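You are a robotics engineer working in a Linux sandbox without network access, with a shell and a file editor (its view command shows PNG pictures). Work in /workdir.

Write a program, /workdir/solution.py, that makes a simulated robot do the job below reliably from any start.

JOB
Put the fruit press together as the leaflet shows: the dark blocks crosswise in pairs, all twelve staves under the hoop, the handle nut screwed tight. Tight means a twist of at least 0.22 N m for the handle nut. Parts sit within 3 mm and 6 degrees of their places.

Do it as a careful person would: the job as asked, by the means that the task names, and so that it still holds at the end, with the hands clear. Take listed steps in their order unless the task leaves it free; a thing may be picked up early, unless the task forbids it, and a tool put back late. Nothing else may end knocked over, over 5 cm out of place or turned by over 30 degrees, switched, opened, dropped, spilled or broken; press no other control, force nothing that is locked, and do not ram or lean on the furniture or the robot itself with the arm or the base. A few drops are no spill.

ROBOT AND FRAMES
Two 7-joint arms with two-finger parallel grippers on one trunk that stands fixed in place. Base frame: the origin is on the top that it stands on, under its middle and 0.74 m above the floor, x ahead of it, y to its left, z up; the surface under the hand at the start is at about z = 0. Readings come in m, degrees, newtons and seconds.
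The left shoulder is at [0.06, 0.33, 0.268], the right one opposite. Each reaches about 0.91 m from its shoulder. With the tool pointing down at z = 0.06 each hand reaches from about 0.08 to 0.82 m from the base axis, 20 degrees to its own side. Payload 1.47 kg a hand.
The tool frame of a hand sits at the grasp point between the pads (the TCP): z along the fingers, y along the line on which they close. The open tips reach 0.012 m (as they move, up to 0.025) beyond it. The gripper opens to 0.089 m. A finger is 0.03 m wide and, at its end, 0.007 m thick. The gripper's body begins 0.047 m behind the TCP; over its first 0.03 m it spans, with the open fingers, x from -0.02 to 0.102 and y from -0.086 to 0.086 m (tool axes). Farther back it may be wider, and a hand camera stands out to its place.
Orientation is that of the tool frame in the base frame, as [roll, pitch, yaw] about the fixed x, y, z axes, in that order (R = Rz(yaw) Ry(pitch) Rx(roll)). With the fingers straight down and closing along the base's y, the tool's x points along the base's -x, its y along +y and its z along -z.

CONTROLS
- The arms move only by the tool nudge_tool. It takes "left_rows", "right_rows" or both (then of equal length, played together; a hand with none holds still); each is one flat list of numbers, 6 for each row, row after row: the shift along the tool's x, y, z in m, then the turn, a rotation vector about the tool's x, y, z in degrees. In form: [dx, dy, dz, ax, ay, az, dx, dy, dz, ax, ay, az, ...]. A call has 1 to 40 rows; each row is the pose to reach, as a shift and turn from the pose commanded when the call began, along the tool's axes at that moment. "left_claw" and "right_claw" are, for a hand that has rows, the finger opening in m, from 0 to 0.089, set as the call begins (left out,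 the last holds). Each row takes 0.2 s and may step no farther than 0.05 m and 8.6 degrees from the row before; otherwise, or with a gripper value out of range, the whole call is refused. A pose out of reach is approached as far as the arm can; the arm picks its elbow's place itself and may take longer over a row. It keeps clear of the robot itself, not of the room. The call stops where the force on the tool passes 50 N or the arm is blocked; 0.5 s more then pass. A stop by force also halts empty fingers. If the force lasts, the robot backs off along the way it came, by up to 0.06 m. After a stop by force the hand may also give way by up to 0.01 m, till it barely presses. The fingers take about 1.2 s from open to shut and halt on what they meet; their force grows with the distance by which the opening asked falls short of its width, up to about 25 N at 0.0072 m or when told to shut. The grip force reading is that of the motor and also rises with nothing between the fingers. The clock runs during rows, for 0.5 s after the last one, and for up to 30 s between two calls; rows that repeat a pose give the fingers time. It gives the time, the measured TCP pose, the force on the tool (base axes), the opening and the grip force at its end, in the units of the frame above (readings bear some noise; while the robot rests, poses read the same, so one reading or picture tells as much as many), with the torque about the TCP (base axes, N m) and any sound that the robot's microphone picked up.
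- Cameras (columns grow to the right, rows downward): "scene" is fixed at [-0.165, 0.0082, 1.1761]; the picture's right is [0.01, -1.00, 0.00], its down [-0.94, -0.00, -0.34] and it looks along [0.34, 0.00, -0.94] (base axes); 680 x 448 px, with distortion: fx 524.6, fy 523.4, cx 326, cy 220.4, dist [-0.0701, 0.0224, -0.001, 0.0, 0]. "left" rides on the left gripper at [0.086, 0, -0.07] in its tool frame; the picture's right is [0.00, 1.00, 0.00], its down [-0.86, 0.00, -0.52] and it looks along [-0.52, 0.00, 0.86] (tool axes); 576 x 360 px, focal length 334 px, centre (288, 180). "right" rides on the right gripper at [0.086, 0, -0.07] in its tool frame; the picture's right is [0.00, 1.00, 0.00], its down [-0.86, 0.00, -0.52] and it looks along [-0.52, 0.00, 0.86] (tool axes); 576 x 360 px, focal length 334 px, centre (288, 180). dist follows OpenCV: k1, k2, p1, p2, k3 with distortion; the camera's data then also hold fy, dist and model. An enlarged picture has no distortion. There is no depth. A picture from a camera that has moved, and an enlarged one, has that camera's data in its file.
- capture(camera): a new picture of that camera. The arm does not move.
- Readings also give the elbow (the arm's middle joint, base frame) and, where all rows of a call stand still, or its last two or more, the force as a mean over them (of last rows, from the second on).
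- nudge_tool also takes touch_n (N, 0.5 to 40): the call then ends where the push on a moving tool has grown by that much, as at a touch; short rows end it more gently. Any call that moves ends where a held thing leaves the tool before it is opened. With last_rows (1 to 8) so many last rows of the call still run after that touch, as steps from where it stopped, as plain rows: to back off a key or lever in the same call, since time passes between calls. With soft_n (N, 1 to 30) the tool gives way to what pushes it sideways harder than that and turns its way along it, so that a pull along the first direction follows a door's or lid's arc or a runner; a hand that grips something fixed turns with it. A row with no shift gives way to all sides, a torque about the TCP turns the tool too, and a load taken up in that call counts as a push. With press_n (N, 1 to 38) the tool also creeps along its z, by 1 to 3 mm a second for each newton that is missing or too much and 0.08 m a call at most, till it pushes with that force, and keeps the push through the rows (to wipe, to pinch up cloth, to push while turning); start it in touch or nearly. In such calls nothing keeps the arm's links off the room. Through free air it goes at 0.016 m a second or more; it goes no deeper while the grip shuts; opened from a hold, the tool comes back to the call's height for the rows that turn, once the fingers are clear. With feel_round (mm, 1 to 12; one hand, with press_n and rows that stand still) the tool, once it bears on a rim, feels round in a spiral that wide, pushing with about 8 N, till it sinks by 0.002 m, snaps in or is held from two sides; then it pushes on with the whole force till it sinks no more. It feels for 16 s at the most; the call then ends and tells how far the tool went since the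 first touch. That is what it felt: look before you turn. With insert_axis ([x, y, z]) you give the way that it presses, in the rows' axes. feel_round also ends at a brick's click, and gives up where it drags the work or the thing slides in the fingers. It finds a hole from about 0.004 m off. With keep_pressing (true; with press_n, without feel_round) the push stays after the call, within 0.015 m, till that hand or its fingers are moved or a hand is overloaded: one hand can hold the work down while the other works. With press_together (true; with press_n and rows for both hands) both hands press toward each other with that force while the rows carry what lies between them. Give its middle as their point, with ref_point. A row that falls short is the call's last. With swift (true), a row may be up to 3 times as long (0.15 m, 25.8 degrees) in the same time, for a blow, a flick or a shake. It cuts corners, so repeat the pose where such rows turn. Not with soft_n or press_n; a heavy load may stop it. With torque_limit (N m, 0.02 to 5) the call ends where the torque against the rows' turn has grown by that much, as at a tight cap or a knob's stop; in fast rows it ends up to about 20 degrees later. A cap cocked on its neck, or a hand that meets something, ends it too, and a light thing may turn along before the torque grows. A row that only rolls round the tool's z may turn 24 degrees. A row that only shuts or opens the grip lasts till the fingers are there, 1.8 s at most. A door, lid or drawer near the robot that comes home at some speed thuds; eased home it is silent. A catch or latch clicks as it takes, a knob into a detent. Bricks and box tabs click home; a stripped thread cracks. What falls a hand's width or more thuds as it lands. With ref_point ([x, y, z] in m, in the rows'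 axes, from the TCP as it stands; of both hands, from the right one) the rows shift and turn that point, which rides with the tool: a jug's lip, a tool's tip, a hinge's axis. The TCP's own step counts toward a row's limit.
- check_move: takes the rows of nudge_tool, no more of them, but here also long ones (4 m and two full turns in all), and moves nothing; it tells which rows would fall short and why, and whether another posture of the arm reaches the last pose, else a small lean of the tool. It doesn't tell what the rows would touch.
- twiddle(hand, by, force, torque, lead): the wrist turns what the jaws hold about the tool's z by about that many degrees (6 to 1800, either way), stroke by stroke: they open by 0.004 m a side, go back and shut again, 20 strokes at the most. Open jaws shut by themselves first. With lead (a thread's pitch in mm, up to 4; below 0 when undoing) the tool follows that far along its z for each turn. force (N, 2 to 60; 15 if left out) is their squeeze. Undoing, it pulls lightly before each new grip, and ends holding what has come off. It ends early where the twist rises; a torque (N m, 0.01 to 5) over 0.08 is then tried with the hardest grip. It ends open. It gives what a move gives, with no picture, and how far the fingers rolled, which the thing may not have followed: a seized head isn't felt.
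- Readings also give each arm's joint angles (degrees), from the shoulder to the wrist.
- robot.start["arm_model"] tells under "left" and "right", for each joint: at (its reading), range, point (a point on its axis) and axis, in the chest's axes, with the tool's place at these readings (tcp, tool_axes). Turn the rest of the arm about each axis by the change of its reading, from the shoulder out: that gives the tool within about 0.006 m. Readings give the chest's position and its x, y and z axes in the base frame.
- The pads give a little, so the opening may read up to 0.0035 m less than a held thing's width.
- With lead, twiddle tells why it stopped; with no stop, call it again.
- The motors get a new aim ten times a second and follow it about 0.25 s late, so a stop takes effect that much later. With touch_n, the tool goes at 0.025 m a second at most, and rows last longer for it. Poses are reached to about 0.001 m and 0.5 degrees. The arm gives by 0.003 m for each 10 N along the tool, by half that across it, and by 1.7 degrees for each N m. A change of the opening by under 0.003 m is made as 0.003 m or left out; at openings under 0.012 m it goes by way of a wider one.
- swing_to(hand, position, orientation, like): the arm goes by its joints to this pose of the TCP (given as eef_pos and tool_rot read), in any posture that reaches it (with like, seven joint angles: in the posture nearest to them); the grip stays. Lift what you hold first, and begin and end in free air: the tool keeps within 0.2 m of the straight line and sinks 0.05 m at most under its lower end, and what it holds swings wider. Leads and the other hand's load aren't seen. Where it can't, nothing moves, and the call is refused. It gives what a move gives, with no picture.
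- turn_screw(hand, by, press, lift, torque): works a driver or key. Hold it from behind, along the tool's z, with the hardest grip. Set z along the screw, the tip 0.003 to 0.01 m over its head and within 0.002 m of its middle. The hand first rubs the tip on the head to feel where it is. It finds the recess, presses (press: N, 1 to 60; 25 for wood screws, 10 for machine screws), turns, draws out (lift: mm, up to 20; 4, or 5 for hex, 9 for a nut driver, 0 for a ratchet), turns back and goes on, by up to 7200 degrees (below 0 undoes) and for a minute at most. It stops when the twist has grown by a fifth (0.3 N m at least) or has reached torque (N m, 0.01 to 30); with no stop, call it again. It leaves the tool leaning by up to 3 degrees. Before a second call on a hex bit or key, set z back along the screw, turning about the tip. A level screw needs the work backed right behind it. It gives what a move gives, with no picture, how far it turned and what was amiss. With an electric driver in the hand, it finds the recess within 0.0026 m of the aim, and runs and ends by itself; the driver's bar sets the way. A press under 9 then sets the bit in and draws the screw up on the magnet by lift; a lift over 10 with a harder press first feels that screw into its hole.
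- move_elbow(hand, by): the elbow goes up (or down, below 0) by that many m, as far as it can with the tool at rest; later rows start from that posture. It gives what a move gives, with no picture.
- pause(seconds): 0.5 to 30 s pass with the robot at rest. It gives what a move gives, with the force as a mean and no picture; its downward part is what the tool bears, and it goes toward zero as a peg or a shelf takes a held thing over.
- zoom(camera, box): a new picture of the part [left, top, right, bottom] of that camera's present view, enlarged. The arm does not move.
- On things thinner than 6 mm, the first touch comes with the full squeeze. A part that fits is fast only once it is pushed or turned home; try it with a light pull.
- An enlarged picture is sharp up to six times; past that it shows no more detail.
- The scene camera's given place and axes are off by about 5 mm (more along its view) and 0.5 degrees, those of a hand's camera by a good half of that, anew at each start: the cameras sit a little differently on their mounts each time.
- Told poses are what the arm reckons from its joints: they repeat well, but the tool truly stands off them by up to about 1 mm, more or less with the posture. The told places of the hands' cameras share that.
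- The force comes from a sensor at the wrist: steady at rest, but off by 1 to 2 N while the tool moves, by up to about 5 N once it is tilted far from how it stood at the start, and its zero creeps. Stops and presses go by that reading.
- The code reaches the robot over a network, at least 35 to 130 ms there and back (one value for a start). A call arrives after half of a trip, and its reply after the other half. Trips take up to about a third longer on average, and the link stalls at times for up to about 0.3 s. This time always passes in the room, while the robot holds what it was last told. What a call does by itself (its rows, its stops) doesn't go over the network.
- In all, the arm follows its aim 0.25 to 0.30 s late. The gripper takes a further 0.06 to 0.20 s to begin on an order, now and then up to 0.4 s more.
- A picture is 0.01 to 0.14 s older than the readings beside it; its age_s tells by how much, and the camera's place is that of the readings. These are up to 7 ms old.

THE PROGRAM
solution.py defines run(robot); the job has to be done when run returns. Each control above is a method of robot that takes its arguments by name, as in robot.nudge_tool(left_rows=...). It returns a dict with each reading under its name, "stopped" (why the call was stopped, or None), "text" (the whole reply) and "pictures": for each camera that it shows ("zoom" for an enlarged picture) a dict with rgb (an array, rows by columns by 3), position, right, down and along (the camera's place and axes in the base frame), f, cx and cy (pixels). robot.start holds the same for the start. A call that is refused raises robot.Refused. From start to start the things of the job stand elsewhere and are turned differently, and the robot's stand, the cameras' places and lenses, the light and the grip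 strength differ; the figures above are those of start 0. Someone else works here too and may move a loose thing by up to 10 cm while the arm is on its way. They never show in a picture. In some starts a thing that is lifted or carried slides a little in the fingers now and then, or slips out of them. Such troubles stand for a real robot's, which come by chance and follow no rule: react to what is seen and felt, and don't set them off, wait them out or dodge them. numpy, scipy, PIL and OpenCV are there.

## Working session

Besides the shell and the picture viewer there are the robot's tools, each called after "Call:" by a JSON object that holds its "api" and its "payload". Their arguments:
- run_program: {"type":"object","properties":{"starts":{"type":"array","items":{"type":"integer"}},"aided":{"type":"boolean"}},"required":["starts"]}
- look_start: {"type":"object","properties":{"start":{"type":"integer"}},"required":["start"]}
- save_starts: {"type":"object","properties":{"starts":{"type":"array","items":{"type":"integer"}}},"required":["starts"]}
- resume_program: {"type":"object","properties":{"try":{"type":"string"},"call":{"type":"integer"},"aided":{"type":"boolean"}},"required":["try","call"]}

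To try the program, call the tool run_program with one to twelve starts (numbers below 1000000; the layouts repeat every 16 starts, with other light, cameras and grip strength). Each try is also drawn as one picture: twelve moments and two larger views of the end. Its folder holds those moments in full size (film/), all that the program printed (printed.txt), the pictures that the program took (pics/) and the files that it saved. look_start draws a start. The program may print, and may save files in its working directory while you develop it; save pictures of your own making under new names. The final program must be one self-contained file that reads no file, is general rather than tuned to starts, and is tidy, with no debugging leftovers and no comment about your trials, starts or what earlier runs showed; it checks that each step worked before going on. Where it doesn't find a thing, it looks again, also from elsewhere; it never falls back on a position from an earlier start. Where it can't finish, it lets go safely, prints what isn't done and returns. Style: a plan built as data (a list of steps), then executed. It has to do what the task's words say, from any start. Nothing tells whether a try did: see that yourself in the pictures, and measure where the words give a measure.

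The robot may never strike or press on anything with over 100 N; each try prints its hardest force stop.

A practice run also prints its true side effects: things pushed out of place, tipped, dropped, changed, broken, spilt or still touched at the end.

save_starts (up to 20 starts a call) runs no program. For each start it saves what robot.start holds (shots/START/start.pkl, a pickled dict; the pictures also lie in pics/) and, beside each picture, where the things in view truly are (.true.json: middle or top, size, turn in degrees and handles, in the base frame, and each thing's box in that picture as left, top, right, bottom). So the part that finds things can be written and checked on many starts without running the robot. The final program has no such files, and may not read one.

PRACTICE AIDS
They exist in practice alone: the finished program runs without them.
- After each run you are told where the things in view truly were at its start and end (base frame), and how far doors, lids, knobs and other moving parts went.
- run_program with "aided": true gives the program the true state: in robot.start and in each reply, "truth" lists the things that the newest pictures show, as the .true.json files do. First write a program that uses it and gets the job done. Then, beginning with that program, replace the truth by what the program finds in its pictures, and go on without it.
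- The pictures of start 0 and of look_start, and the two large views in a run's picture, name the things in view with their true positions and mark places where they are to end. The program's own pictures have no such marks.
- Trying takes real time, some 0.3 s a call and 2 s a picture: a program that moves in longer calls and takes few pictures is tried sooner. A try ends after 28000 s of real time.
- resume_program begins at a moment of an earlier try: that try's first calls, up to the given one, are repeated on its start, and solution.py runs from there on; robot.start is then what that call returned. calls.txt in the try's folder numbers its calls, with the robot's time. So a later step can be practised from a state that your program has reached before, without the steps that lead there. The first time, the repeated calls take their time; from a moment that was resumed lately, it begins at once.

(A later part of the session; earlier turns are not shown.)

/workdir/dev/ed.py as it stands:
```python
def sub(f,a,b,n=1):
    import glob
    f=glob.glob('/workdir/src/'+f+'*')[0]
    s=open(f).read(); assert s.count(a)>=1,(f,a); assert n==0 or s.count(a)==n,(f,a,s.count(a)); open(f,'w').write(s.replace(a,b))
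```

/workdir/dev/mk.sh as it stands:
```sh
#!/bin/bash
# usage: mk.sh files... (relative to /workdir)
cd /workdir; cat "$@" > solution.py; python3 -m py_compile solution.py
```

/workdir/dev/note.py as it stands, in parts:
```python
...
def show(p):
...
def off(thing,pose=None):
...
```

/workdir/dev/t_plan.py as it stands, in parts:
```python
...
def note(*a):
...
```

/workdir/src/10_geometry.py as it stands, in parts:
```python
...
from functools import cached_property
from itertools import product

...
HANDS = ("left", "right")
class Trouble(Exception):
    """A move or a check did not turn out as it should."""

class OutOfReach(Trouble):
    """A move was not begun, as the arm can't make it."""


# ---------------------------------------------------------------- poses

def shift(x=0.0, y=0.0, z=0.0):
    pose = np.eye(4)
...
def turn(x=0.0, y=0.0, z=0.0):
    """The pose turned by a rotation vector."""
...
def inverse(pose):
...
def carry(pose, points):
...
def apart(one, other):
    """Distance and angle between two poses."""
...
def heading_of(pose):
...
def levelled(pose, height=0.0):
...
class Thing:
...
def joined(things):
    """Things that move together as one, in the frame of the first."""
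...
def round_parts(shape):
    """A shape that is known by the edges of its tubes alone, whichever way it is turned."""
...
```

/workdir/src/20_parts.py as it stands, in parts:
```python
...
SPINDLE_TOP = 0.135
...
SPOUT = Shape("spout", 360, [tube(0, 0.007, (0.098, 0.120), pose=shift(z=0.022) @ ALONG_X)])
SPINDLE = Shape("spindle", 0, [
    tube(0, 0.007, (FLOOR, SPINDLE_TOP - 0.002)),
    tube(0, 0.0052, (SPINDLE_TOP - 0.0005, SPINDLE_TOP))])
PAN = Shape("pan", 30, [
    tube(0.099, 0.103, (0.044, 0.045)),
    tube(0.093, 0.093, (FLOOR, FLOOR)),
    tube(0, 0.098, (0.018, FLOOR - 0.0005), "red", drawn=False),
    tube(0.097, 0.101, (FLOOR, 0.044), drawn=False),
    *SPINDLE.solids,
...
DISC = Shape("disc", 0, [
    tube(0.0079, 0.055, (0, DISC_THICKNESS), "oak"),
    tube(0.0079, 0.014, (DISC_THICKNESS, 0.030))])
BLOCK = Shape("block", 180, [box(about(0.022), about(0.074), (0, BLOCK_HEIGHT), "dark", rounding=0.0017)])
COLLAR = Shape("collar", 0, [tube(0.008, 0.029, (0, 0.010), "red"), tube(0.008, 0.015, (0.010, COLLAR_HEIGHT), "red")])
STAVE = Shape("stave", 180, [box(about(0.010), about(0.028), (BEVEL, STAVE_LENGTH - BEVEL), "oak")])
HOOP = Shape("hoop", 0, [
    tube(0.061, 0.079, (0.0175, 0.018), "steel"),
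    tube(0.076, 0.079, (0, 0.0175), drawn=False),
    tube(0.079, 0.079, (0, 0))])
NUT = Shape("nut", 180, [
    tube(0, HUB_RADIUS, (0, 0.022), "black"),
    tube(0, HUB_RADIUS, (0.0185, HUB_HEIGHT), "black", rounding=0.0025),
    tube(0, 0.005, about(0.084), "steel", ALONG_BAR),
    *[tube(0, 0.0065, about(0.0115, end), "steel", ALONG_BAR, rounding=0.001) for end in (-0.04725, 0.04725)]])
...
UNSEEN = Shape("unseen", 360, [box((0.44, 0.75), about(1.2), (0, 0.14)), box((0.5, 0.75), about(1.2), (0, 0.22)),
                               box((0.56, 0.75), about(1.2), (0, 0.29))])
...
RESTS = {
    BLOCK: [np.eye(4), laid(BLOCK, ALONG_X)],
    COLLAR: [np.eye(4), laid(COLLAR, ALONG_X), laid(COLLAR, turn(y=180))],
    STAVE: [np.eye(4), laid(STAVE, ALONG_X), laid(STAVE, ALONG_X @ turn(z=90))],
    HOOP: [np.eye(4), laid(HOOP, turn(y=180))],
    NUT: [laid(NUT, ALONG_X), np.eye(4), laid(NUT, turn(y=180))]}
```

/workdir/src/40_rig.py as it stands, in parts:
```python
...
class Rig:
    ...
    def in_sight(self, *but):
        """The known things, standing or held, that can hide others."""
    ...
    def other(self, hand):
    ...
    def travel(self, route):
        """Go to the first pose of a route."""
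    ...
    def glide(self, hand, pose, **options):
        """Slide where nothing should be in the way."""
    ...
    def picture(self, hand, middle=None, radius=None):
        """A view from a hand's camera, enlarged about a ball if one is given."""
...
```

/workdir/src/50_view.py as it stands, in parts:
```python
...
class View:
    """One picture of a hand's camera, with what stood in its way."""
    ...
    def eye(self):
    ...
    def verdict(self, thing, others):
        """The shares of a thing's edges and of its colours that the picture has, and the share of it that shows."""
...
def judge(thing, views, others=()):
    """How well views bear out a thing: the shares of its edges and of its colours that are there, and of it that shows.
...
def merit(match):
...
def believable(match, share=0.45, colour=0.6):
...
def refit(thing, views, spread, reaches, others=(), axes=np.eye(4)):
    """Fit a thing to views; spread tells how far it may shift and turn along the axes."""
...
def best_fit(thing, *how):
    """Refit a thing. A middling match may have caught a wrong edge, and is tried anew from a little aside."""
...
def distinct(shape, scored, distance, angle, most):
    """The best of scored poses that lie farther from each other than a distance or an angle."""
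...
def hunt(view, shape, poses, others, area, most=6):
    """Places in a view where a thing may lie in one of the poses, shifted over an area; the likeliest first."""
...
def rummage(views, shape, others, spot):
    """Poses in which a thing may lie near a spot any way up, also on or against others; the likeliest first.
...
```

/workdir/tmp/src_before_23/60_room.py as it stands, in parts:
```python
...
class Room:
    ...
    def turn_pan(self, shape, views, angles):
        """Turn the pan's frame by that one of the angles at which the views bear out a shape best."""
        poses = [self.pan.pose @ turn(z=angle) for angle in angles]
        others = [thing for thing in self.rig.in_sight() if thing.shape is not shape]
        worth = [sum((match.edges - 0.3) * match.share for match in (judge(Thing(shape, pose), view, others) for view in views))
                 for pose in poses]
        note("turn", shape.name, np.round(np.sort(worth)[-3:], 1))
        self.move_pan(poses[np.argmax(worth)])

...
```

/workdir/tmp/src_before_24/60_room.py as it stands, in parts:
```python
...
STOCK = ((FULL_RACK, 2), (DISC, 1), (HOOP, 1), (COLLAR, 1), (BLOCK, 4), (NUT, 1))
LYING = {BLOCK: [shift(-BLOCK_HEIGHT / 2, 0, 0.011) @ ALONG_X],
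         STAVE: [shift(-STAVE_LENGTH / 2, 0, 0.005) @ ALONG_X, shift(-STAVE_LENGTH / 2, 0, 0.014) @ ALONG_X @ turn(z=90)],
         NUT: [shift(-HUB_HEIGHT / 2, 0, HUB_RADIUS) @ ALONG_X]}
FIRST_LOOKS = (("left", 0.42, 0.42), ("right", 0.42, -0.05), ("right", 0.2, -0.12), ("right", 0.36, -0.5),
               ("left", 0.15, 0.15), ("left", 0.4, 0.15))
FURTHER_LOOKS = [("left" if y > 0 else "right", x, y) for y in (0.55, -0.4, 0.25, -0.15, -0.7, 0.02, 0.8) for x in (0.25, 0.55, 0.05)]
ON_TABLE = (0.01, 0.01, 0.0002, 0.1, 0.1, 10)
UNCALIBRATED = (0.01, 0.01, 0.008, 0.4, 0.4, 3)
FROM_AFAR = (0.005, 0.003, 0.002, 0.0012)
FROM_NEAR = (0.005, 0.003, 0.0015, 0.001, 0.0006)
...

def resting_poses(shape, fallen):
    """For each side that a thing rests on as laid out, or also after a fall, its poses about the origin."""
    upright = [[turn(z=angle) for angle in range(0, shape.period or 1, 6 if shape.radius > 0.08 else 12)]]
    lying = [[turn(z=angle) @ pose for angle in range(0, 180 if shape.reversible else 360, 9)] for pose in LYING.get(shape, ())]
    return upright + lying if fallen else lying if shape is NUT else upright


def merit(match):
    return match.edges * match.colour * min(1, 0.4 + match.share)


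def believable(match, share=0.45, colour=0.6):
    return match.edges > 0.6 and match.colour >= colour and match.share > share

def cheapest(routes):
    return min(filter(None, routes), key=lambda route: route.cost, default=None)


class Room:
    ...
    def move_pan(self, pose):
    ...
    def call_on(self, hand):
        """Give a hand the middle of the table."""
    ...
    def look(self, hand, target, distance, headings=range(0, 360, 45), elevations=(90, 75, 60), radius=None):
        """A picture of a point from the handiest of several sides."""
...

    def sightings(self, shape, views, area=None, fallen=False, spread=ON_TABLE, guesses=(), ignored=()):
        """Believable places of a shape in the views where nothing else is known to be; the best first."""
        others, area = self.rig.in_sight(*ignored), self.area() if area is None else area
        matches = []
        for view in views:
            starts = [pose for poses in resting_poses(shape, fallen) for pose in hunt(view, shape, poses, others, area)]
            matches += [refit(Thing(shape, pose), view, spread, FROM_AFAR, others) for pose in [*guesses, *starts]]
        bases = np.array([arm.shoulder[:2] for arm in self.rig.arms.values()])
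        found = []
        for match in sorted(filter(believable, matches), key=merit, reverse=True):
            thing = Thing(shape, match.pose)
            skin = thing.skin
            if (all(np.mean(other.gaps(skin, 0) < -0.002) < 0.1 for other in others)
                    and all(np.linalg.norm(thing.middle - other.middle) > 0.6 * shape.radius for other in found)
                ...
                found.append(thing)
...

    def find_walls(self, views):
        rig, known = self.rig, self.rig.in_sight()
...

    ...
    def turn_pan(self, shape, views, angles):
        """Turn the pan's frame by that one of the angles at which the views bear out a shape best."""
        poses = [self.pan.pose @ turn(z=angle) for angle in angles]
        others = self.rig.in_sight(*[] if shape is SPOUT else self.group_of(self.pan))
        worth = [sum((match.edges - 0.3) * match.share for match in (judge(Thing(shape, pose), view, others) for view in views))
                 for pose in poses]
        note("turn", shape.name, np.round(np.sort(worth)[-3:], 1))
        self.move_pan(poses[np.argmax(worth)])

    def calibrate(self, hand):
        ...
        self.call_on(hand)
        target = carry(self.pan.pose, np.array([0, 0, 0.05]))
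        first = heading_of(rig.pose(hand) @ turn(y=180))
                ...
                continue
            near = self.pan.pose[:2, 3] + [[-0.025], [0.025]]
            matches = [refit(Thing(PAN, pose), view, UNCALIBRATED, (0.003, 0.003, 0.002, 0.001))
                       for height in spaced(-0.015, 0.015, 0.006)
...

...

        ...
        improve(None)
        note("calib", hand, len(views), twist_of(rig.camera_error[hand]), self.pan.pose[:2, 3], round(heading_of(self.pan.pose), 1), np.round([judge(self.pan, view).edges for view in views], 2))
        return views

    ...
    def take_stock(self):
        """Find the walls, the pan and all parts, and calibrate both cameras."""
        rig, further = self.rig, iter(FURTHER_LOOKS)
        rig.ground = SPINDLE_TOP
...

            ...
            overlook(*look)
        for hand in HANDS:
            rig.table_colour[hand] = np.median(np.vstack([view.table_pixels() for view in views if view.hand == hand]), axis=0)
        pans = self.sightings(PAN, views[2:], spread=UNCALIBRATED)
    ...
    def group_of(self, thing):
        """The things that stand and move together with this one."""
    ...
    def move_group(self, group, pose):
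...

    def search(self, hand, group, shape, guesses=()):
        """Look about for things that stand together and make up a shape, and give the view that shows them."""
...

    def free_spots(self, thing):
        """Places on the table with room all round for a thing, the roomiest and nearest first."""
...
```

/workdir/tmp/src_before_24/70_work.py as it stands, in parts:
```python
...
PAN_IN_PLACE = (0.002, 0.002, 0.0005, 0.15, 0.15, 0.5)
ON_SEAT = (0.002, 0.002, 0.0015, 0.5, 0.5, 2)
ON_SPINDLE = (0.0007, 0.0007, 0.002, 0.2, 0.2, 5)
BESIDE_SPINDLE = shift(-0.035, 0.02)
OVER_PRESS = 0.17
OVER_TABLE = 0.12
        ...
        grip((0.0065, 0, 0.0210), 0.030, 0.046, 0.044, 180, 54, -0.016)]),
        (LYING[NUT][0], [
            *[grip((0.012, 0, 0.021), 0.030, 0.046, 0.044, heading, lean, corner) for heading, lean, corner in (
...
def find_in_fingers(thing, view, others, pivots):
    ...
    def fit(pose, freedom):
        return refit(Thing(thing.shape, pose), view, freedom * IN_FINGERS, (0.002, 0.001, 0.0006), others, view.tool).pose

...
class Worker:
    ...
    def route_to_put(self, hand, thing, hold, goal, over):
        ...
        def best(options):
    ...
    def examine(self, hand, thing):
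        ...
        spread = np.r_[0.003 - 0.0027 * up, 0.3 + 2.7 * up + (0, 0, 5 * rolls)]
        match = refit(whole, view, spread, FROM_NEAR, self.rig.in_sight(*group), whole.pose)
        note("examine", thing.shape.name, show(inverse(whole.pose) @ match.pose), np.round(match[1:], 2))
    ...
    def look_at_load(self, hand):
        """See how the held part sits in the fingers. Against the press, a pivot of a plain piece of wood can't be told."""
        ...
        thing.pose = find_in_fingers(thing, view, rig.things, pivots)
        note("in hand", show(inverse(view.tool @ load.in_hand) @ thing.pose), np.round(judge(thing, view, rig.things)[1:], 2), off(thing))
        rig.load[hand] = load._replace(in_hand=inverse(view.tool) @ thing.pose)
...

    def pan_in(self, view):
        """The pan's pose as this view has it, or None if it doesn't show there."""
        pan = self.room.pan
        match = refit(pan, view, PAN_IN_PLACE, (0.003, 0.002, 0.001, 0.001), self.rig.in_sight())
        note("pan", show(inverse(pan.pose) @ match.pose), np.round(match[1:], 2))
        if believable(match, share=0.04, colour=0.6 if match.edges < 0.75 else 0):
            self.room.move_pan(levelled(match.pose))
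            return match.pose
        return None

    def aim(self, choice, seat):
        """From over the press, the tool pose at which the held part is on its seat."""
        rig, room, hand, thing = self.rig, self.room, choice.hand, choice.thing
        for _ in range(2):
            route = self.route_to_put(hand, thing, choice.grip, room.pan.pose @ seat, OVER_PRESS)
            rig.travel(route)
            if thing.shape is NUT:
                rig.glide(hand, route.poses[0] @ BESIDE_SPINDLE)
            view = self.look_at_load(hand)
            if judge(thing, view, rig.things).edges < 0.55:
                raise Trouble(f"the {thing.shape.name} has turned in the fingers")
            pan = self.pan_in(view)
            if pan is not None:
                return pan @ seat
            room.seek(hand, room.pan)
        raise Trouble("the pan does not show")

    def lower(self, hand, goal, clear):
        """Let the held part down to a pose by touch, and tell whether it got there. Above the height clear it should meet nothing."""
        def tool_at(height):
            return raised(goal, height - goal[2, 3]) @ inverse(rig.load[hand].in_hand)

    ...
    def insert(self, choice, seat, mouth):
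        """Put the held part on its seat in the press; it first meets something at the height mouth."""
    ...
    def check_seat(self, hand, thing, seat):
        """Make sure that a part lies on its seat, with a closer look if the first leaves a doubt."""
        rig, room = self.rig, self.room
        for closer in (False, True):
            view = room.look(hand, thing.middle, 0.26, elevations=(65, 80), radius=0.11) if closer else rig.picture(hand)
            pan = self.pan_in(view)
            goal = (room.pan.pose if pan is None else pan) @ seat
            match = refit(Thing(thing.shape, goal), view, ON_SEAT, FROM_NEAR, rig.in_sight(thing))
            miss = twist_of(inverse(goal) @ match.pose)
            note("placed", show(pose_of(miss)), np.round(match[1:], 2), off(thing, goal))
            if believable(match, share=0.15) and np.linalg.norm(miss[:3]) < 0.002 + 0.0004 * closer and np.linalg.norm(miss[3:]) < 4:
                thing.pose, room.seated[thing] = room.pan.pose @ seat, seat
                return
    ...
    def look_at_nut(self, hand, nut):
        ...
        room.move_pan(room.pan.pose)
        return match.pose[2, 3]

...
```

```bash
cd /workdir; cat >> dev/ed.py <<'E'
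def between(f,a,b,new):
    import glob
    f=glob.glob('/workdir/src/'+f+'*')[0];s=open(f).read();assert s.count(a)==1,(a,s.count(a));i=s.index(a);j=s.index(b,i) if b else len(s);open(f,'w').write(s[:i]+new+s[j:])
E
python3 - <<'E'
import sys,re;sys.path.insert(0,'dev')
from ed import *
sub('10','from itertools import product','from itertools import chain, product')
sub('10','''class OutOfReach(Trouble):
    """A move was not begun, as the arm can't make it."""
''','''class OutOfReach(Trouble):
    """A move was not begun, as the arm can't make it."""


class Missing(Trouble):
    """A thing shows nowhere on the table."""
''')
between('60','LYING = {','FIRST_LOOKS','')
sub('60','''UNCALIBRATED = ''','''ANY_WAY = (0.006, 0.006, 0.006, 8, 8, 8)
UNCALIBRATED = ''')
between('60','def resting_poses','def cheapest','''def resting_poses(shape, fallen):
    """For each side that a thing rests on as laid out, or also after a fall, its poses about the origin."""
    def headings(rest):
        if abs(rest[2, 2]) > 0.5:
            return range(0, shape.period or 1, 6 if shape.radius > 0.08 else 12)
        return range(0, 180 if shape.reversible else 360, 9)

    rests = RESTS.get(shape, [np.eye(4)])[:None if fallen else 1]
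    return [[turn(z=angle) @ rest for angle in headings(rest)] for rest in rests]


''')
between('60','    def sightings(','    def find_walls','''    def views_round(self, hand, target, distance, radius=None):
        """Pictures of a point from those of four sides that the hand can reach, and then from above."""
        first = heading_of(self.rig.pose(hand) @ turn(y=180))
        for quarter in range(5):
            farther, elevations = (0.1, (85, 75)) if quarter == 4 else (0, (62, 75))
            try:
                yield self.look(hand, target, distance + farther, first + 90 * quarter + np.array([0, -20, 20]), elevations, radius)
            except OutOfReach:
                continue

    def views_over(self, looks):
        """Pictures from high over those points of the table that their hands can reach."""
        for hand, x, y in looks:
            try:
                if self.parking:
                    self.call_on(hand)
                yield self.look(hand, (x, y, 0), 0.5, (0, 180, -45, -90, 45, 90) if abs(y) > 0.45 else (0, 180))
            except OutOfReach:
                continue

    def plausible(self, thing, others):
        """Whether a thing rests on something, and lies neither in the table, nor in others, nor in the robot."""
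        skin = thing.skin
        gaps = np.array([skin[:, 2]] + [other.gaps(skin, 0) for other in others])
        bases = np.array([arm.shoulder[:2] for arm in self.rig.arms.values()])
        return (gaps.min() < 0.009 and gaps[0].min() > -0.009 and (gaps[1:] < -0.002).mean(1).max() < 0.15
                and np.linalg.norm(skin[:, None, :2] - bases, axis=2).min() > 0.05)

    def best_of(self, shape, matches, others, share=0.45):
        """The different things that believable matches stand for; the best first."""
        scored = [(merit(match), match.pose) for match in matches
                  if believable(match, share) and self.plausible(Thing(shape, match.pose), others)]
        return [Thing(shape, pose) for pose in distinct(shape, scored, 0.6 * shape.radius, 360, 8)]

    def sightings(self, shape, views, area=None, fallen=False, spread=ON_TABLE, guesses=(), ignored=()):
        """Where the views show a shape on the table, or at one of the guesses, and nothing else is known to be."""
        others, area = self.rig.in_sight(*ignored), self.area() if area is None else area
        matches = []
        for view in views:
            starts = [pose for poses in resting_poses(shape, fallen) for pose in hunt(view, shape, poses, others, area)]
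            matches += [refit(Thing(shape, pose), [view], spread, FROM_AFAR, others) for pose in [*guesses, *starts]]
        return self.best_of(shape, matches, others)

''')
sub('60','''        others = self.rig.in_sight(*[] if shape is SPOUT else self.group_of(self.pan))
        worth = [sum((match.edges - 0.3) * match.share for match in (judge(Thing(shape, pose), view, others) for view in views))
                 for pose in poses]
''','''        others = [thing for thing in self.rig.in_sight() if thing.shape is not shape]
        worth = [sum((edges - 0.3) * share for edges, _, share in (view.verdict(Thing(shape, pose), others) for view in views))
                 for pose in poses]
''')
between('60','''        target = carry(self.pan.pose, np.array([0, 0, 0.05]))''','''            near = self.pan''','''        for view in self.views_round(hand, carry(self.pan.pose, np.array([0, 0, 0.05])), 0.28):
''')
sub('60','refit(Thing(PAN, pose), view, UNCAL','refit(Thing(PAN, pose), [view], UNCAL')
sub('60','judge(self.pan, view).edges','judge(self.pan, [view]).edges')
between('60','''        rig, further = self.rig, iter''','''        for hand in HANDS:
            rig.table_colour''','''        rig, further = self.rig, self.views_over(FURTHER_LOOKS)
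        rig.ground = SPINDLE_TOP
        self.things.append(Thing(UNSEEN, np.eye(4)))
        views = [View(rig, hand, rig.robot.start["pictures"][hand]) for hand in HANDS] + list(self.views_over(FIRST_LOOKS))

        def look_further(what):
            view = next(further, None)
            if view is None:
                raise Missing(f"could not find {what}")
            views.append(view)

''')
between('60','    def search(self','    def free_spots','''    def glimpses(self, hand, group, shape, guesses):
        """Where things that stand together and make up a shape may be: near where they were, or else anywhere."""
        spot, views = carry(group[0].pose, shape.middle) * (1, 1, 0), []
        hand = hand if abs(spot[1]) < 0.2 else HANDS[int(spot[1] < 0)]
        self.call_on(hand)
        for view in self.views_round(hand, spot + (0, 0, 0.02), 0.38):
            views.append(view)
            yield from self.sightings(shape, [view], spot[:2] + [[-0.25], [0.25]], True, guesses=guesses, ignored=group)[:2]
        if len(group) == 1 and len(views) > 1:
            others = self.rig.in_sight(*group)
            starts = [*guesses, *(rummage(views, shape, others, spot) if shape in COLOURED else ())]
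            matches = [refit(Thing(shape, pose), views, ANY_WAY, FROM_AFAR, others) for pose in starts]
            note("rummage", [(show(match.pose), np.round(match[1:], 2)) for match in sorted(matches, key=merit)[:-4:-1]])
            yield from self.best_of(shape, matches, others, share=0.2)[:3]
        for view in self.views_over(FIRST_LOOKS + FURTHER_LOOKS):
            yield from self.sightings(shape, [view], None, True, ignored=group)[:2]

    def search(self, hand, group, shape, guesses=()):
        """Find things that stand together again. A glimpse counts once enlarged pictures from two sides bear it out."""
        for glimpse in self.glimpses(hand, group, shape, guesses):
            others, views = self.rig.in_sight(*group), []
            for view in self.views_round(self.at_work, glimpse.middle, 0.3, shape.radius + 0.02):
                views.append(view)
                if len(views) > 1 and judge(glimpse, views, others).share > 0.4:
                    break
            if views:
                level, free = (best_fit(glimpse, views, spread, FROM_NEAR, others) for spread in (ON_TABLE, ANY_WAY))
                found = self.best_of(shape, [free if free.edges > level.edges + 0.06 else level], others, share=0.2)
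                note("seek", shape.name, show(glimpse.pose), [(show(one.pose), np.round(one[1:], 2), off(group[0], one.pose)) for one in (level, free)], len(found))
                if found:
                    self.move_group(group, found[0].pose)
                    return views
        raise Missing(f"could not find the {shape.name} again")

    def seek_press(self, hand):
        """Find the press again. If it has been moved, its ribs and its spout tell how it is turned."""
        group, before = self.group_of(self.pan), self.pan.pose
        self.search(hand, group, round_parts(joined(group).shape))
        self.move_pan(shift(*self.pan.pose[:2, 3]) @ turn(z=heading_of(before)))
        if apart(before, self.pan.pose)[0] > 0.004:
            views = list(self.views_round(self.at_work, self.pan.middle, 0.28))
            self.turn_pan(PAN, views, range(-15, 15))
            self.turn_pan(SPOUT, views, range(0, 360, 30))

    def seek(self, hand, thing, guesses=()):
        """Find a thing again that was moved or has fallen, first of all at the poses in guesses."""
        if thing not in self.things:
            self.things.append(thing)
        if thing in self.seated:
            return self.seek_press(hand)
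        group = self.group_of(thing)
        if len(group) > 1:
            views = self.search(hand, group, joined(group).shape)
            if believable(judge(thing, views, self.rig.in_sight()), share=0.1):
                return
        self.search(hand, [thing], thing.shape, guesses)

''')
sub('60','''FIRST_LOOKS = ''','''COLOURED = (DISC, BLOCK, COLLAR, STAVE, NUT)
FIRST_LOOKS = ''')
# ---- work
sub('70','Thing(thing.shape, pose), view, freedom','Thing(thing.shape, pose), [view], freedom')
sub('70','match = refit(whole, view, spread,','match = best_fit(whole, [view], spread,')
sub('70','judge(thing, view, rig.things)','judge(thing, [view], rig.things)',0)
sub('70','refit(Thing(thing.shape, goal), view,','refit(Thing(thing.shape, goal), [view],')
sub('70','(LYING[NUT][0], [','(RESTS[NUT][0], [')
between('70','    def pan_in(','    def lower(','''    def pan_in(self, view):
        """The pan's pose as this view has it, or None if it doesn't show there. Under the hoop its spindle shows best."""
        room = self.room
        shape, least = (SPINDLE, 0.72) if any(thing.shape is HOOP for thing in room.seated) else (PAN, 0.48)
        match = refit(Thing(shape, room.pan.pose), [view], PAN_IN_PLACE, (0.003, 0.002, 0.001, 0.001), self.rig.in_sight(room.pan))
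        note("pan", show(inverse(room.pan.pose) @ match.pose), np.round(match[1:], 2))
        if match.edges < least or match.share < 0.05:
            return None
        room.move_pan(levelled(match.pose))
        return match.pose

    def aim(self, choice, seat):
        """From over the press, where the held part's seat is. The disc and the nut are held aside for that."""
        rig, room, hand, thing = self.rig, self.room, choice.hand, choice.thing
        for _ in range(2):
            room.call_on(hand)
            route = self.route_to_put(hand, thing, choice.grip, room.pan.pose @ seat, OVER_PRESS)
            rig.travel(route)
            if thing.shape in (DISC, NUT):
                across = route.poses[0][:3, 1]
                rig.glide(hand, shift(*0.045 * np.cross(across, (0, 0, 1)) + 0.02 * across) @ route.poses[0])
            view = self.look_at_load(hand)
            if judge(thing, [view], rig.things).edges < 0.55:
                raise Trouble(f"the {thing.shape.name} has turned in the fingers")
            pan = self.pan_in(view)
            if pan is not None:
                return pan @ seat
            room.seek_press(hand)
        raise Trouble("the pan does not show")

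''')
sub('70','BESIDE_SPINDLE = shift(-0.035, 0.02)\n','')
between('70','''        rig, room = self.rig, self.room
        view = rig.picture(hand)
        self.pan_in(view)''','''        return match.pose[2, 3]''','''        rig, room = self.rig, self.room
        view = rig.picture(hand)
        match = max((refit(Thing(NUT, nut.pose @ turn(z=angle)), [view], ON_SPINDLE, FROM_NEAR, rig.in_sight(nut))
                     for angle in range(0, 180, 10)), key=merit)
        note("nut", show(inverse(nut.pose) @ match.pose), np.round(match[1:], 2), round(match.pose[2, 3], 4))
        if not believable(match, colour=0.4):
            raise Trouble("the nut does not show on the spindle")
        room.seated[nut] = shift(z=match.pose[2, 3]) @ turn(z=heading_of(match.pose) - heading_of(room.pan.pose))
        room.move_pan(shift(*match.pose[:2, 3]) @ turn(z=heading_of(room.pan.pose)))
''')
sub('70','ON_SPINDLE = (0.0007, 0.0007,','ON_SPINDLE = (0.001, 0.001,')
E
python3 - <<'E'
import numpy as np
# direction check: tool pointing down, heading 0: x=(-1,0,0), y=(0,1,0)
print(np.cross((0,1,0),(0,0,1)))
E
sed -n '/def leads_on/,/def insert/p;/def free_hand/,/def fit/p' src/70* | head -5
```

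```text
[1 0 0]
    def leads_on(self, thing, pose):
        """Whether a part that is left in a pose can be taken from there, for the press or to be set upright."""
        grips = GRIPS[thing.shape] if tilt_of(pose) < 30 else SHIFTS[thing.shape][0][1]
        pose = levelled(pose) if tilt_of(pose) < 30 else pose
        return any(self.route_to_take(hand, thing, hold, source)
```

```bash
cd /workdir && wc -l src/* && cat dev/full.sh && cat src/10_geometry* src/20_parts*
```

```text
  270 src/10_geometry.py
   77 src/20_parts.py
  128 src/30_arm.py
  222 src/40_rig.py
  348 src/50_view.py
  329 src/60_room.py
  435 src/70_work.py
   44 src/80_plan.py
 1853 total
#!/bin/bash
cd /workdir; dev/mk.sh src/[1-8]* dev/note.py dev/state.py dev/rec.py
"""Put the fruit press together with two arms and their hand cameras.

Lengths are in metres, angles in degrees, poses are 4 x 4 matrices in the base frame.
The job is the list that build_plan() returns; run() carries it out step by step.
"""
from collections import Counter, namedtuple
from functools import cached_property
from itertools import chain, product

import cv2
import numpy as np
from scipy.spatial.transform import Rotation

HANDS = ("left", "right")


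class Trouble(Exception):
    """A move or a check did not turn out as it should."""


class OutOfReach(Trouble):
    """A move was not begun, as the arm can't make it."""


class Missing(Trouble):
    """A thing shows nowhere on the table."""


# ---------------------------------------------------------------- poses

def shift(x=0.0, y=0.0, z=0.0):
    pose = np.eye(4)
    pose[:3, 3] = x, y, z
    return pose


def turn(x=0.0, y=0.0, z=0.0):
    """The pose turned by a rotation vector."""
    pose = np.eye(4)
    pose[:3, :3] = cv2.Rodrigues(np.radians([x, y, z]))[0]
    return pose


def inverse(pose):
    return np.linalg.inv(pose)


def carry(pose, points):
    return points @ pose[:3, :3].T + pose[:3, 3]


def twist_of(pose):
    """Shift and rotation vector of a pose, as six numbers."""
    return np.r_[pose[:3, 3], Rotation.from_matrix(pose[:3, :3]).as_rotvec(degrees=True)]


def pose_of(twist):
    return shift(*twist[:3]) @ turn(*twist[3:])


def apart(one, other):
    """Distance and angle between two poses."""
    twist = twist_of(inverse(one) @ other)
    return np.linalg.norm(twist[:3]), np.linalg.norm(twist[3:])


def heading_of(pose):
    return np.degrees(np.arctan2(pose[1, 0], pose[0, 0]))


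def tilt_of(pose):
    return np.degrees(np.arccos(np.clip(pose[2, 2], -1, 1)))


def levelled(pose, height=0.0):
    return shift(*pose[:2, 3], height) @ turn(z=heading_of(pose))


def raised(pose, height):
    return shift(z=height) @ pose


def unit(vectors):
    return vectors / np.maximum(np.linalg.norm(vectors, axis=-1, keepdims=True), 1e-12)


def spaced(start, end, step):
    return np.linspace(start, end, int(np.linalg.norm(np.subtract(end, start)) / step) + 2)


def pointing_down(heading=0.0, lean=0.0, bank=0.0):
    """Tool orientation: the camera looks towards heading, the wrist leans that way, then aside."""
    return turn(z=heading) @ turn(y=lean) @ turn(x=bank) @ turn(y=180)


# ---------------------------------------------------------------- solids

class Solid:
    """A box, or a tube along its z, that knows distances, lines of sight and its own edges."""

    def __init__(self, pose, half, colour, bore=None, drawn=True, rounding=0.0):
        self.pose, self.back, self.half = pose, inverse(pose), np.array(half, float)
        self.colour, self.bore, self.drawn, self.rounding = colour, bore, drawn, rounding

    def distance(self, points):
        local = carry(self.back, points)
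        over = np.abs(local) - self.half
        if self.bore is not None:
            radius = np.hypot(local[..., 0], local[..., 1])
            over[..., 0] = np.maximum(radius - self.half[0], self.bore - radius if self.bore else -1)
            over[..., 1] = -1
        return np.linalg.norm(np.maximum(over, 0), axis=-1) + np.minimum(over.max(-1), 0)

    def hides(self, eye, points, grow):
        """Which of the points the solid, made larger by grow, hides from the eye."""
        start = carry(self.back, eye)
        way = carry(self.back, points) - start
        way[np.abs(way) < 1e-9] = 1e-9
        half = self.half + grow - 0.5 * self.rounding
        one, other = (-half - start) / way, (half - start) / way
        enter = np.maximum(np.minimum(one, other).max(1), 0)
        leave = np.minimum(np.maximum(one, other).min(1), 1)
        if self.bore is None:
            return enter < leave

        def within(radius):
            square = (way[:, :2] ** 2).sum(1)
            middle = -(way[:, :2] @ start[:2]) / square
            span = np.sqrt(np.maximum(middle ** 2 - (start[:2] @ start[:2] - radius ** 2) / square, 0))
            return middle - span, middle + span

        first, last = within(half[0])
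        enter, leave = np.maximum(enter, first), np.minimum(leave, last)
        first, last = within(max(self.bore - grow, 0) if self.bore else 0)
        return (enter < leave) & ((enter < first) | (leave > last))

    def edges(self, eye, step):
        """Points along the edges and the outline as seen from the eye, with their directions."""
        eye, inner, axes, pieces = carry(self.back, eye), self.half - self.rounding, np.eye(3), []

        def line(middle, axis, *normals):
            count = max(1, int(2 * inner[axis] / step))
            points = middle + np.outer(((np.arange(count) + 0.5) / count * 2 - 1) * inner[axis], axes[axis])
            pieces.append(np.broadcast_arrays(points, axes[axis], *normals))

        if self.bore is None:
            for axis, one, other in product(range(3), (-1, 1), (-1, 1)):
                normals = one * axes[axis - 1], other * axes[axis - 2]
                line(sum(normals) * inner, axis, *normals)
        else:
            for radius, side in ((inner[0], 1), (self.bore + self.rounding, -1))[:1 + bool(self.bore)]:
                angle = np.linspace(0, 2 * np.pi, max(12, int(2 * np.pi * radius / step)), endpoint=False)
                out = np.c_[np.cos(angle), np.sin(angle), 0 * angle]
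                for up in (-axes[2], axes[2]):
                    pieces.append(np.broadcast_arrays(radius * out + up * inner, np.cross(axes[2], out), side * out, up))
            distance = np.hypot(*eye[:2])
            for side in (-1, 1) if distance > 2 * self.half[0] else ():
                angle = np.arctan2(eye[1], eye[0]) + side * np.arccos(self.half[0] / distance)
                out = np.array([np.cos(angle), np.sin(angle), 0])
                line(inner[0] * out, 2, out + unit(eye), out - unit(eye))
        points, directions, one, other = map(np.vstack, zip(*pieces))
        faces_seen = np.sum([((eye - points) * normal).sum(1) > 0 for normal in (one, other)], axis=0)
        across = np.cross(directions, eye - points)
        across *= np.sign((across * (one + other)).sum(1, keepdims=True))
        points += self.rounding * unit(np.where(faces_seen[:, None] == 2, one + other, across))
        return carry(self.pose, points[faces_seen > 0]), directions[faces_seen > 0] @ self.pose[:3, :3].T

    def skin(self, step):
        """Points spread over the surface."""
        grid = np.stack(np.meshgrid(*[spaced(-half, half, step) for half in self.half]), -1).reshape(-1, 3)
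        if self.bore is None:
            return carry(self.pose, grid[np.isclose(np.abs(grid), self.half).any(1)])
        rings = []
        for z in spaced(-self.half[2], self.half[2], step):
            for radius in spaced(self.bore, self.half[0], step):
                if np.isclose(abs(z), self.half[2]) or np.isclose(radius, self.half[0]):
                    angle = np.linspace(0, 2 * np.pi, int(2 * np.pi * radius / step) + 1, endpoint=False)
                    rings.append(np.c_[radius * np.cos(angle), radius * np.sin(angle), 0 * angle + z])
        return carry(self.pose, np.vstack(rings))

    def core(self):
        """Points well inside, which show the solid's colour."""
        bore = self.bore and self.bore + 0.004
        return Solid(self.pose, np.maximum(self.half - 0.004, 0), None, bore).skin(0.012)

    def moved(self, pose):
        return Solid(pose @ self.pose, self.half, self.colour, self.bore, self.drawn, self.rounding)


def box(x, y, z, colour=None, pose=np.eye(4), drawn=True, rounding=0.0):
    """A box over the ranges x, y and z of a frame."""
    low, high = np.transpose([x, y, z])
    return Solid(pose @ shift(*(low + high) / 2), np.abs(high - low) / 2, colour, None, drawn, rounding)


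def tube(bore, radius, z, colour=None, pose=np.eye(4), drawn=True, rounding=0.0):
    return Solid(pose @ shift(z=np.mean(z)), (radius, radius, (z[1] - z[0]) / 2), colour, bore, drawn, rounding)


def about(size, middle=0.0):
    return middle - size / 2, middle + size / 2


class Shape:
    """A kind of thing. Its frame lies at the middle of its underside; period is its symmetry about z."""

    def __init__(self, name, period, solids):
        self.name, self.period, self.solids = name, period, solids
        self.reversible = len(solids) == 1
        self.skin = np.vstack([solid.skin(0.012) for solid in solids])
        self.middle = (self.skin.min(0) + self.skin.max(0)) / 2
        self.radius = np.linalg.norm(self.skin - self.middle, axis=1).max()
        self.cores = {colour: np.vstack([solid.core() for solid in solids if solid.colour == colour])
                      for colour in dict.fromkeys(solid.colour for solid in solids if solid.colour)}


class Thing:
    def __init__(self, shape, pose):
        self.shape, self.pose = shape, pose

    @property
    def middle(self):
        return carry(self.pose, self.shape.middle)

    @property
    def skin(self):
        return carry(self.pose, self.shape.skin)

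    def gaps(self, centres, radii):
        """How far balls stay from the thing; a rough figure for those that are far from it."""
        gaps = np.linalg.norm(centres - self.middle, axis=-1) - radii - self.shape.radius
        near = gaps < 0.06
        if near.any():
            local = carry(inverse(self.pose), centres[near])
            distance = np.min([solid.distance(local) for solid in self.shape.solids], axis=0)
            gaps[near] = distance - np.broadcast_to(radii, gaps.shape)[near]
        return gaps

    def hides(self, eye, points, grow):
        ways = points - eye
        nearest = np.clip(ways @ (self.middle - eye) / (ways ** 2).sum(1), 0, 1)
        hidden = np.linalg.norm(eye + ways * nearest[:, None] - self.middle, axis=1) < self.shape.radius + 0.005
        if hidden.any():
            back = inverse(self.pose)
            local_eye, local = carry(back, eye), carry(back, points[hidden])
            hidden[hidden] = np.any([solid.hides(local_eye, local, grow) for solid in self.shape.solids], axis=0)
        return hidden


def alike(shape, pose, step=30):
    """The poses in which a shape looks the same as in this one."""
    ways_up = [pose, pose @ shift(z=2 * shape.middle[2]) @ turn(y=180)][:1 + shape.reversible]
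    return [way @ turn(z=angle) for way in ways_up for angle in range(0, 360, shape.period or step)]


def joined(things):
    """Things that move together as one, in the frame of the first."""
    if len(things) == 1:
        return things[0]
    first = things[0]
    solids = [solid.moved(inverse(first.pose) @ thing.pose) for thing in things for solid in thing.shape.solids]
    return Thing(Shape(first.shape.name, 360, solids), first.pose)


def round_parts(shape):
    """A shape that is known by the edges of its tubes alone, whichever way it is turned."""
    return Shape(shape.name, 0, [Solid(solid.pose, solid.half, None, solid.bore, solid.drawn and solid.bore is not None)
                                 for solid in shape.solids])


# ---------------------------------------------------------------- the parts of the press

FLOOR = 0.030
SPINDLE_TOP = 0.135
SLOT_RADIUS = 0.067
DISC_THICKNESS = 0.016
BLOCK_HEIGHT = 0.026
BLOCK_OFFSET = 0.029
COLLAR_HEIGHT = 0.020
RIB_TOP = 0.0435
HOOP_DEPTH = 0.015
THREAD_START = 0.129
THREAD_PITCH = 0.002
STAVE_LENGTH = 0.100
BEVEL = 0.0015
HUB_RADIUS = 0.015
HUB_HEIGHT = 0.044
BAR_HEIGHT = 0.034
ALONG_X = turn(y=90)
ALONG_BAR = shift(z=BAR_HEIGHT) @ turn(x=90)

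SPOUT = Shape("spout", 360, [tube(0, 0.007, (0.098, 0.120), pose=shift(z=0.022) @ ALONG_X)])
SPINDLE = Shape("spindle", 0, [
    tube(0, 0.007, (FLOOR, SPINDLE_TOP - 0.002)),
    tube(0, 0.0052, (SPINDLE_TOP - 0.0005, SPINDLE_TOP))])
PAN = Shape("pan", 30, [
    tube(0.099, 0.103, (0.044, 0.045)),
    tube(0.093, 0.093, (FLOOR, FLOOR)),
    tube(0, 0.098, (0.018, FLOOR - 0.0005), "red", drawn=False),
    tube(0.097, 0.101, (FLOOR, 0.044), drawn=False),
    *SPINDLE.solids,
    *[box(ribs, about(0.022), (FLOOR, RIB_TOP), pose=turn(z=angle))
      for angle in range(0, 360, 30) for ribs in ((0.0573, 0.0617), (0.0723, 0.0764))]])
DISC = Shape("disc", 0, [
    tube(0.0079, 0.055, (0, DISC_THICKNESS), "oak"),
    tube(0.0079, 0.014, (DISC_THICKNESS, 0.030))])
BLOCK = Shape("block", 180, [box(about(0.022), about(0.074), (0, BLOCK_HEIGHT), "dark", rounding=0.0017)])
COLLAR = Shape("collar", 0, [tube(0.008, 0.029, (0, 0.010), "red"), tube(0.008, 0.015, (0.010, COLLAR_HEIGHT), "red")])
STAVE = Shape("stave", 180, [box(about(0.010), about(0.028), (BEVEL, STAVE_LENGTH - BEVEL), "oak")])
HOOP = Shape("hoop", 0, [
    tube(0.061, 0.079, (0.0175, 0.018), "steel"),
    tube(0.076, 0.079, (0, 0.0175), drawn=False),
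    tube(0.079, 0.079, (0, 0))])
NUT = Shape("nut", 180, [
    tube(0, HUB_RADIUS, (0, 0.022), "black"),
    tube(0, HUB_RADIUS, (0.0185, HUB_HEIGHT), "black", rounding=0.0025),
    tube(0, 0.005, about(0.084), "steel", ALONG_BAR),
    *[tube(0, 0.0065, about(0.0115, end), "steel", ALONG_BAR, rounding=0.001) for end in (-0.04725, 0.04725)]])
RACK = Shape("rack", 180, [box(about(0.096), about(0.152), (0, 0.018), "oak")])
RACK_PLACES = [shift(x, y, 0.006) for x in (-0.028, 0.028) for y in (-0.05, 0, 0.05)]
FULL_RACK = Shape("rack", 180, RACK.solids + [STAVE.solids[0].moved(place) for place in RACK_PLACES])
LEAFLET = Shape("leaflet", 360, [
    box((0, 0.001), about(0.43), (0, 0.30), pose=turn(y=30)),
    *[box((0.005 + 0.577 * z, 0.16), about(0.425), (0, z), drawn=False) for z in (0.05, 0.1, 0.15, 0.2, 0.25)]])
UNSEEN = Shape("unseen", 360, [box((0.44, 0.75), about(1.2), (0, 0.14)), box((0.5, 0.75), about(1.2), (0, 0.22)),
                               box((0.56, 0.75), about(1.2), (0, 0.29))])
CAMERA_POLE = Shape("pole", 360, [
    tube(0, 0.05, (0, 0.08)),
    box((-0.12, 0.07), about(0.06), (0.07, 0.115)),
    tube(0, 0.025, (0, 0.52), pose=shift(-0.03, 0, 0.1) @ turn(y=-12.4)),
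    box((-0.22, -0.02), about(0.18), (0.54, 0.72))])


def laid(shape, way):
    """The pose of a shape that is turned in some way and lies on the table at the origin."""
    return shift(*-carry(way, shape.middle)[:2], -carry(way, shape.skin)[:, 2].min()) @ way


# How a part may rest on the table, first of all as it is laid out.
RESTS = {
    BLOCK: [np.eye(4), laid(BLOCK, ALONG_X)],
    COLLAR: [np.eye(4), laid(COLLAR, ALONG_X), laid(COLLAR, turn(y=180))],
    STAVE: [np.eye(4), laid(STAVE, ALONG_X), laid(STAVE, ALONG_X @ turn(z=90))],
    HOOP: [np.eye(4), laid(HOOP, turn(y=180))],
    NUT: [laid(NUT, ALONG_X), np.eye(4), laid(NUT, turn(y=180))]}
```

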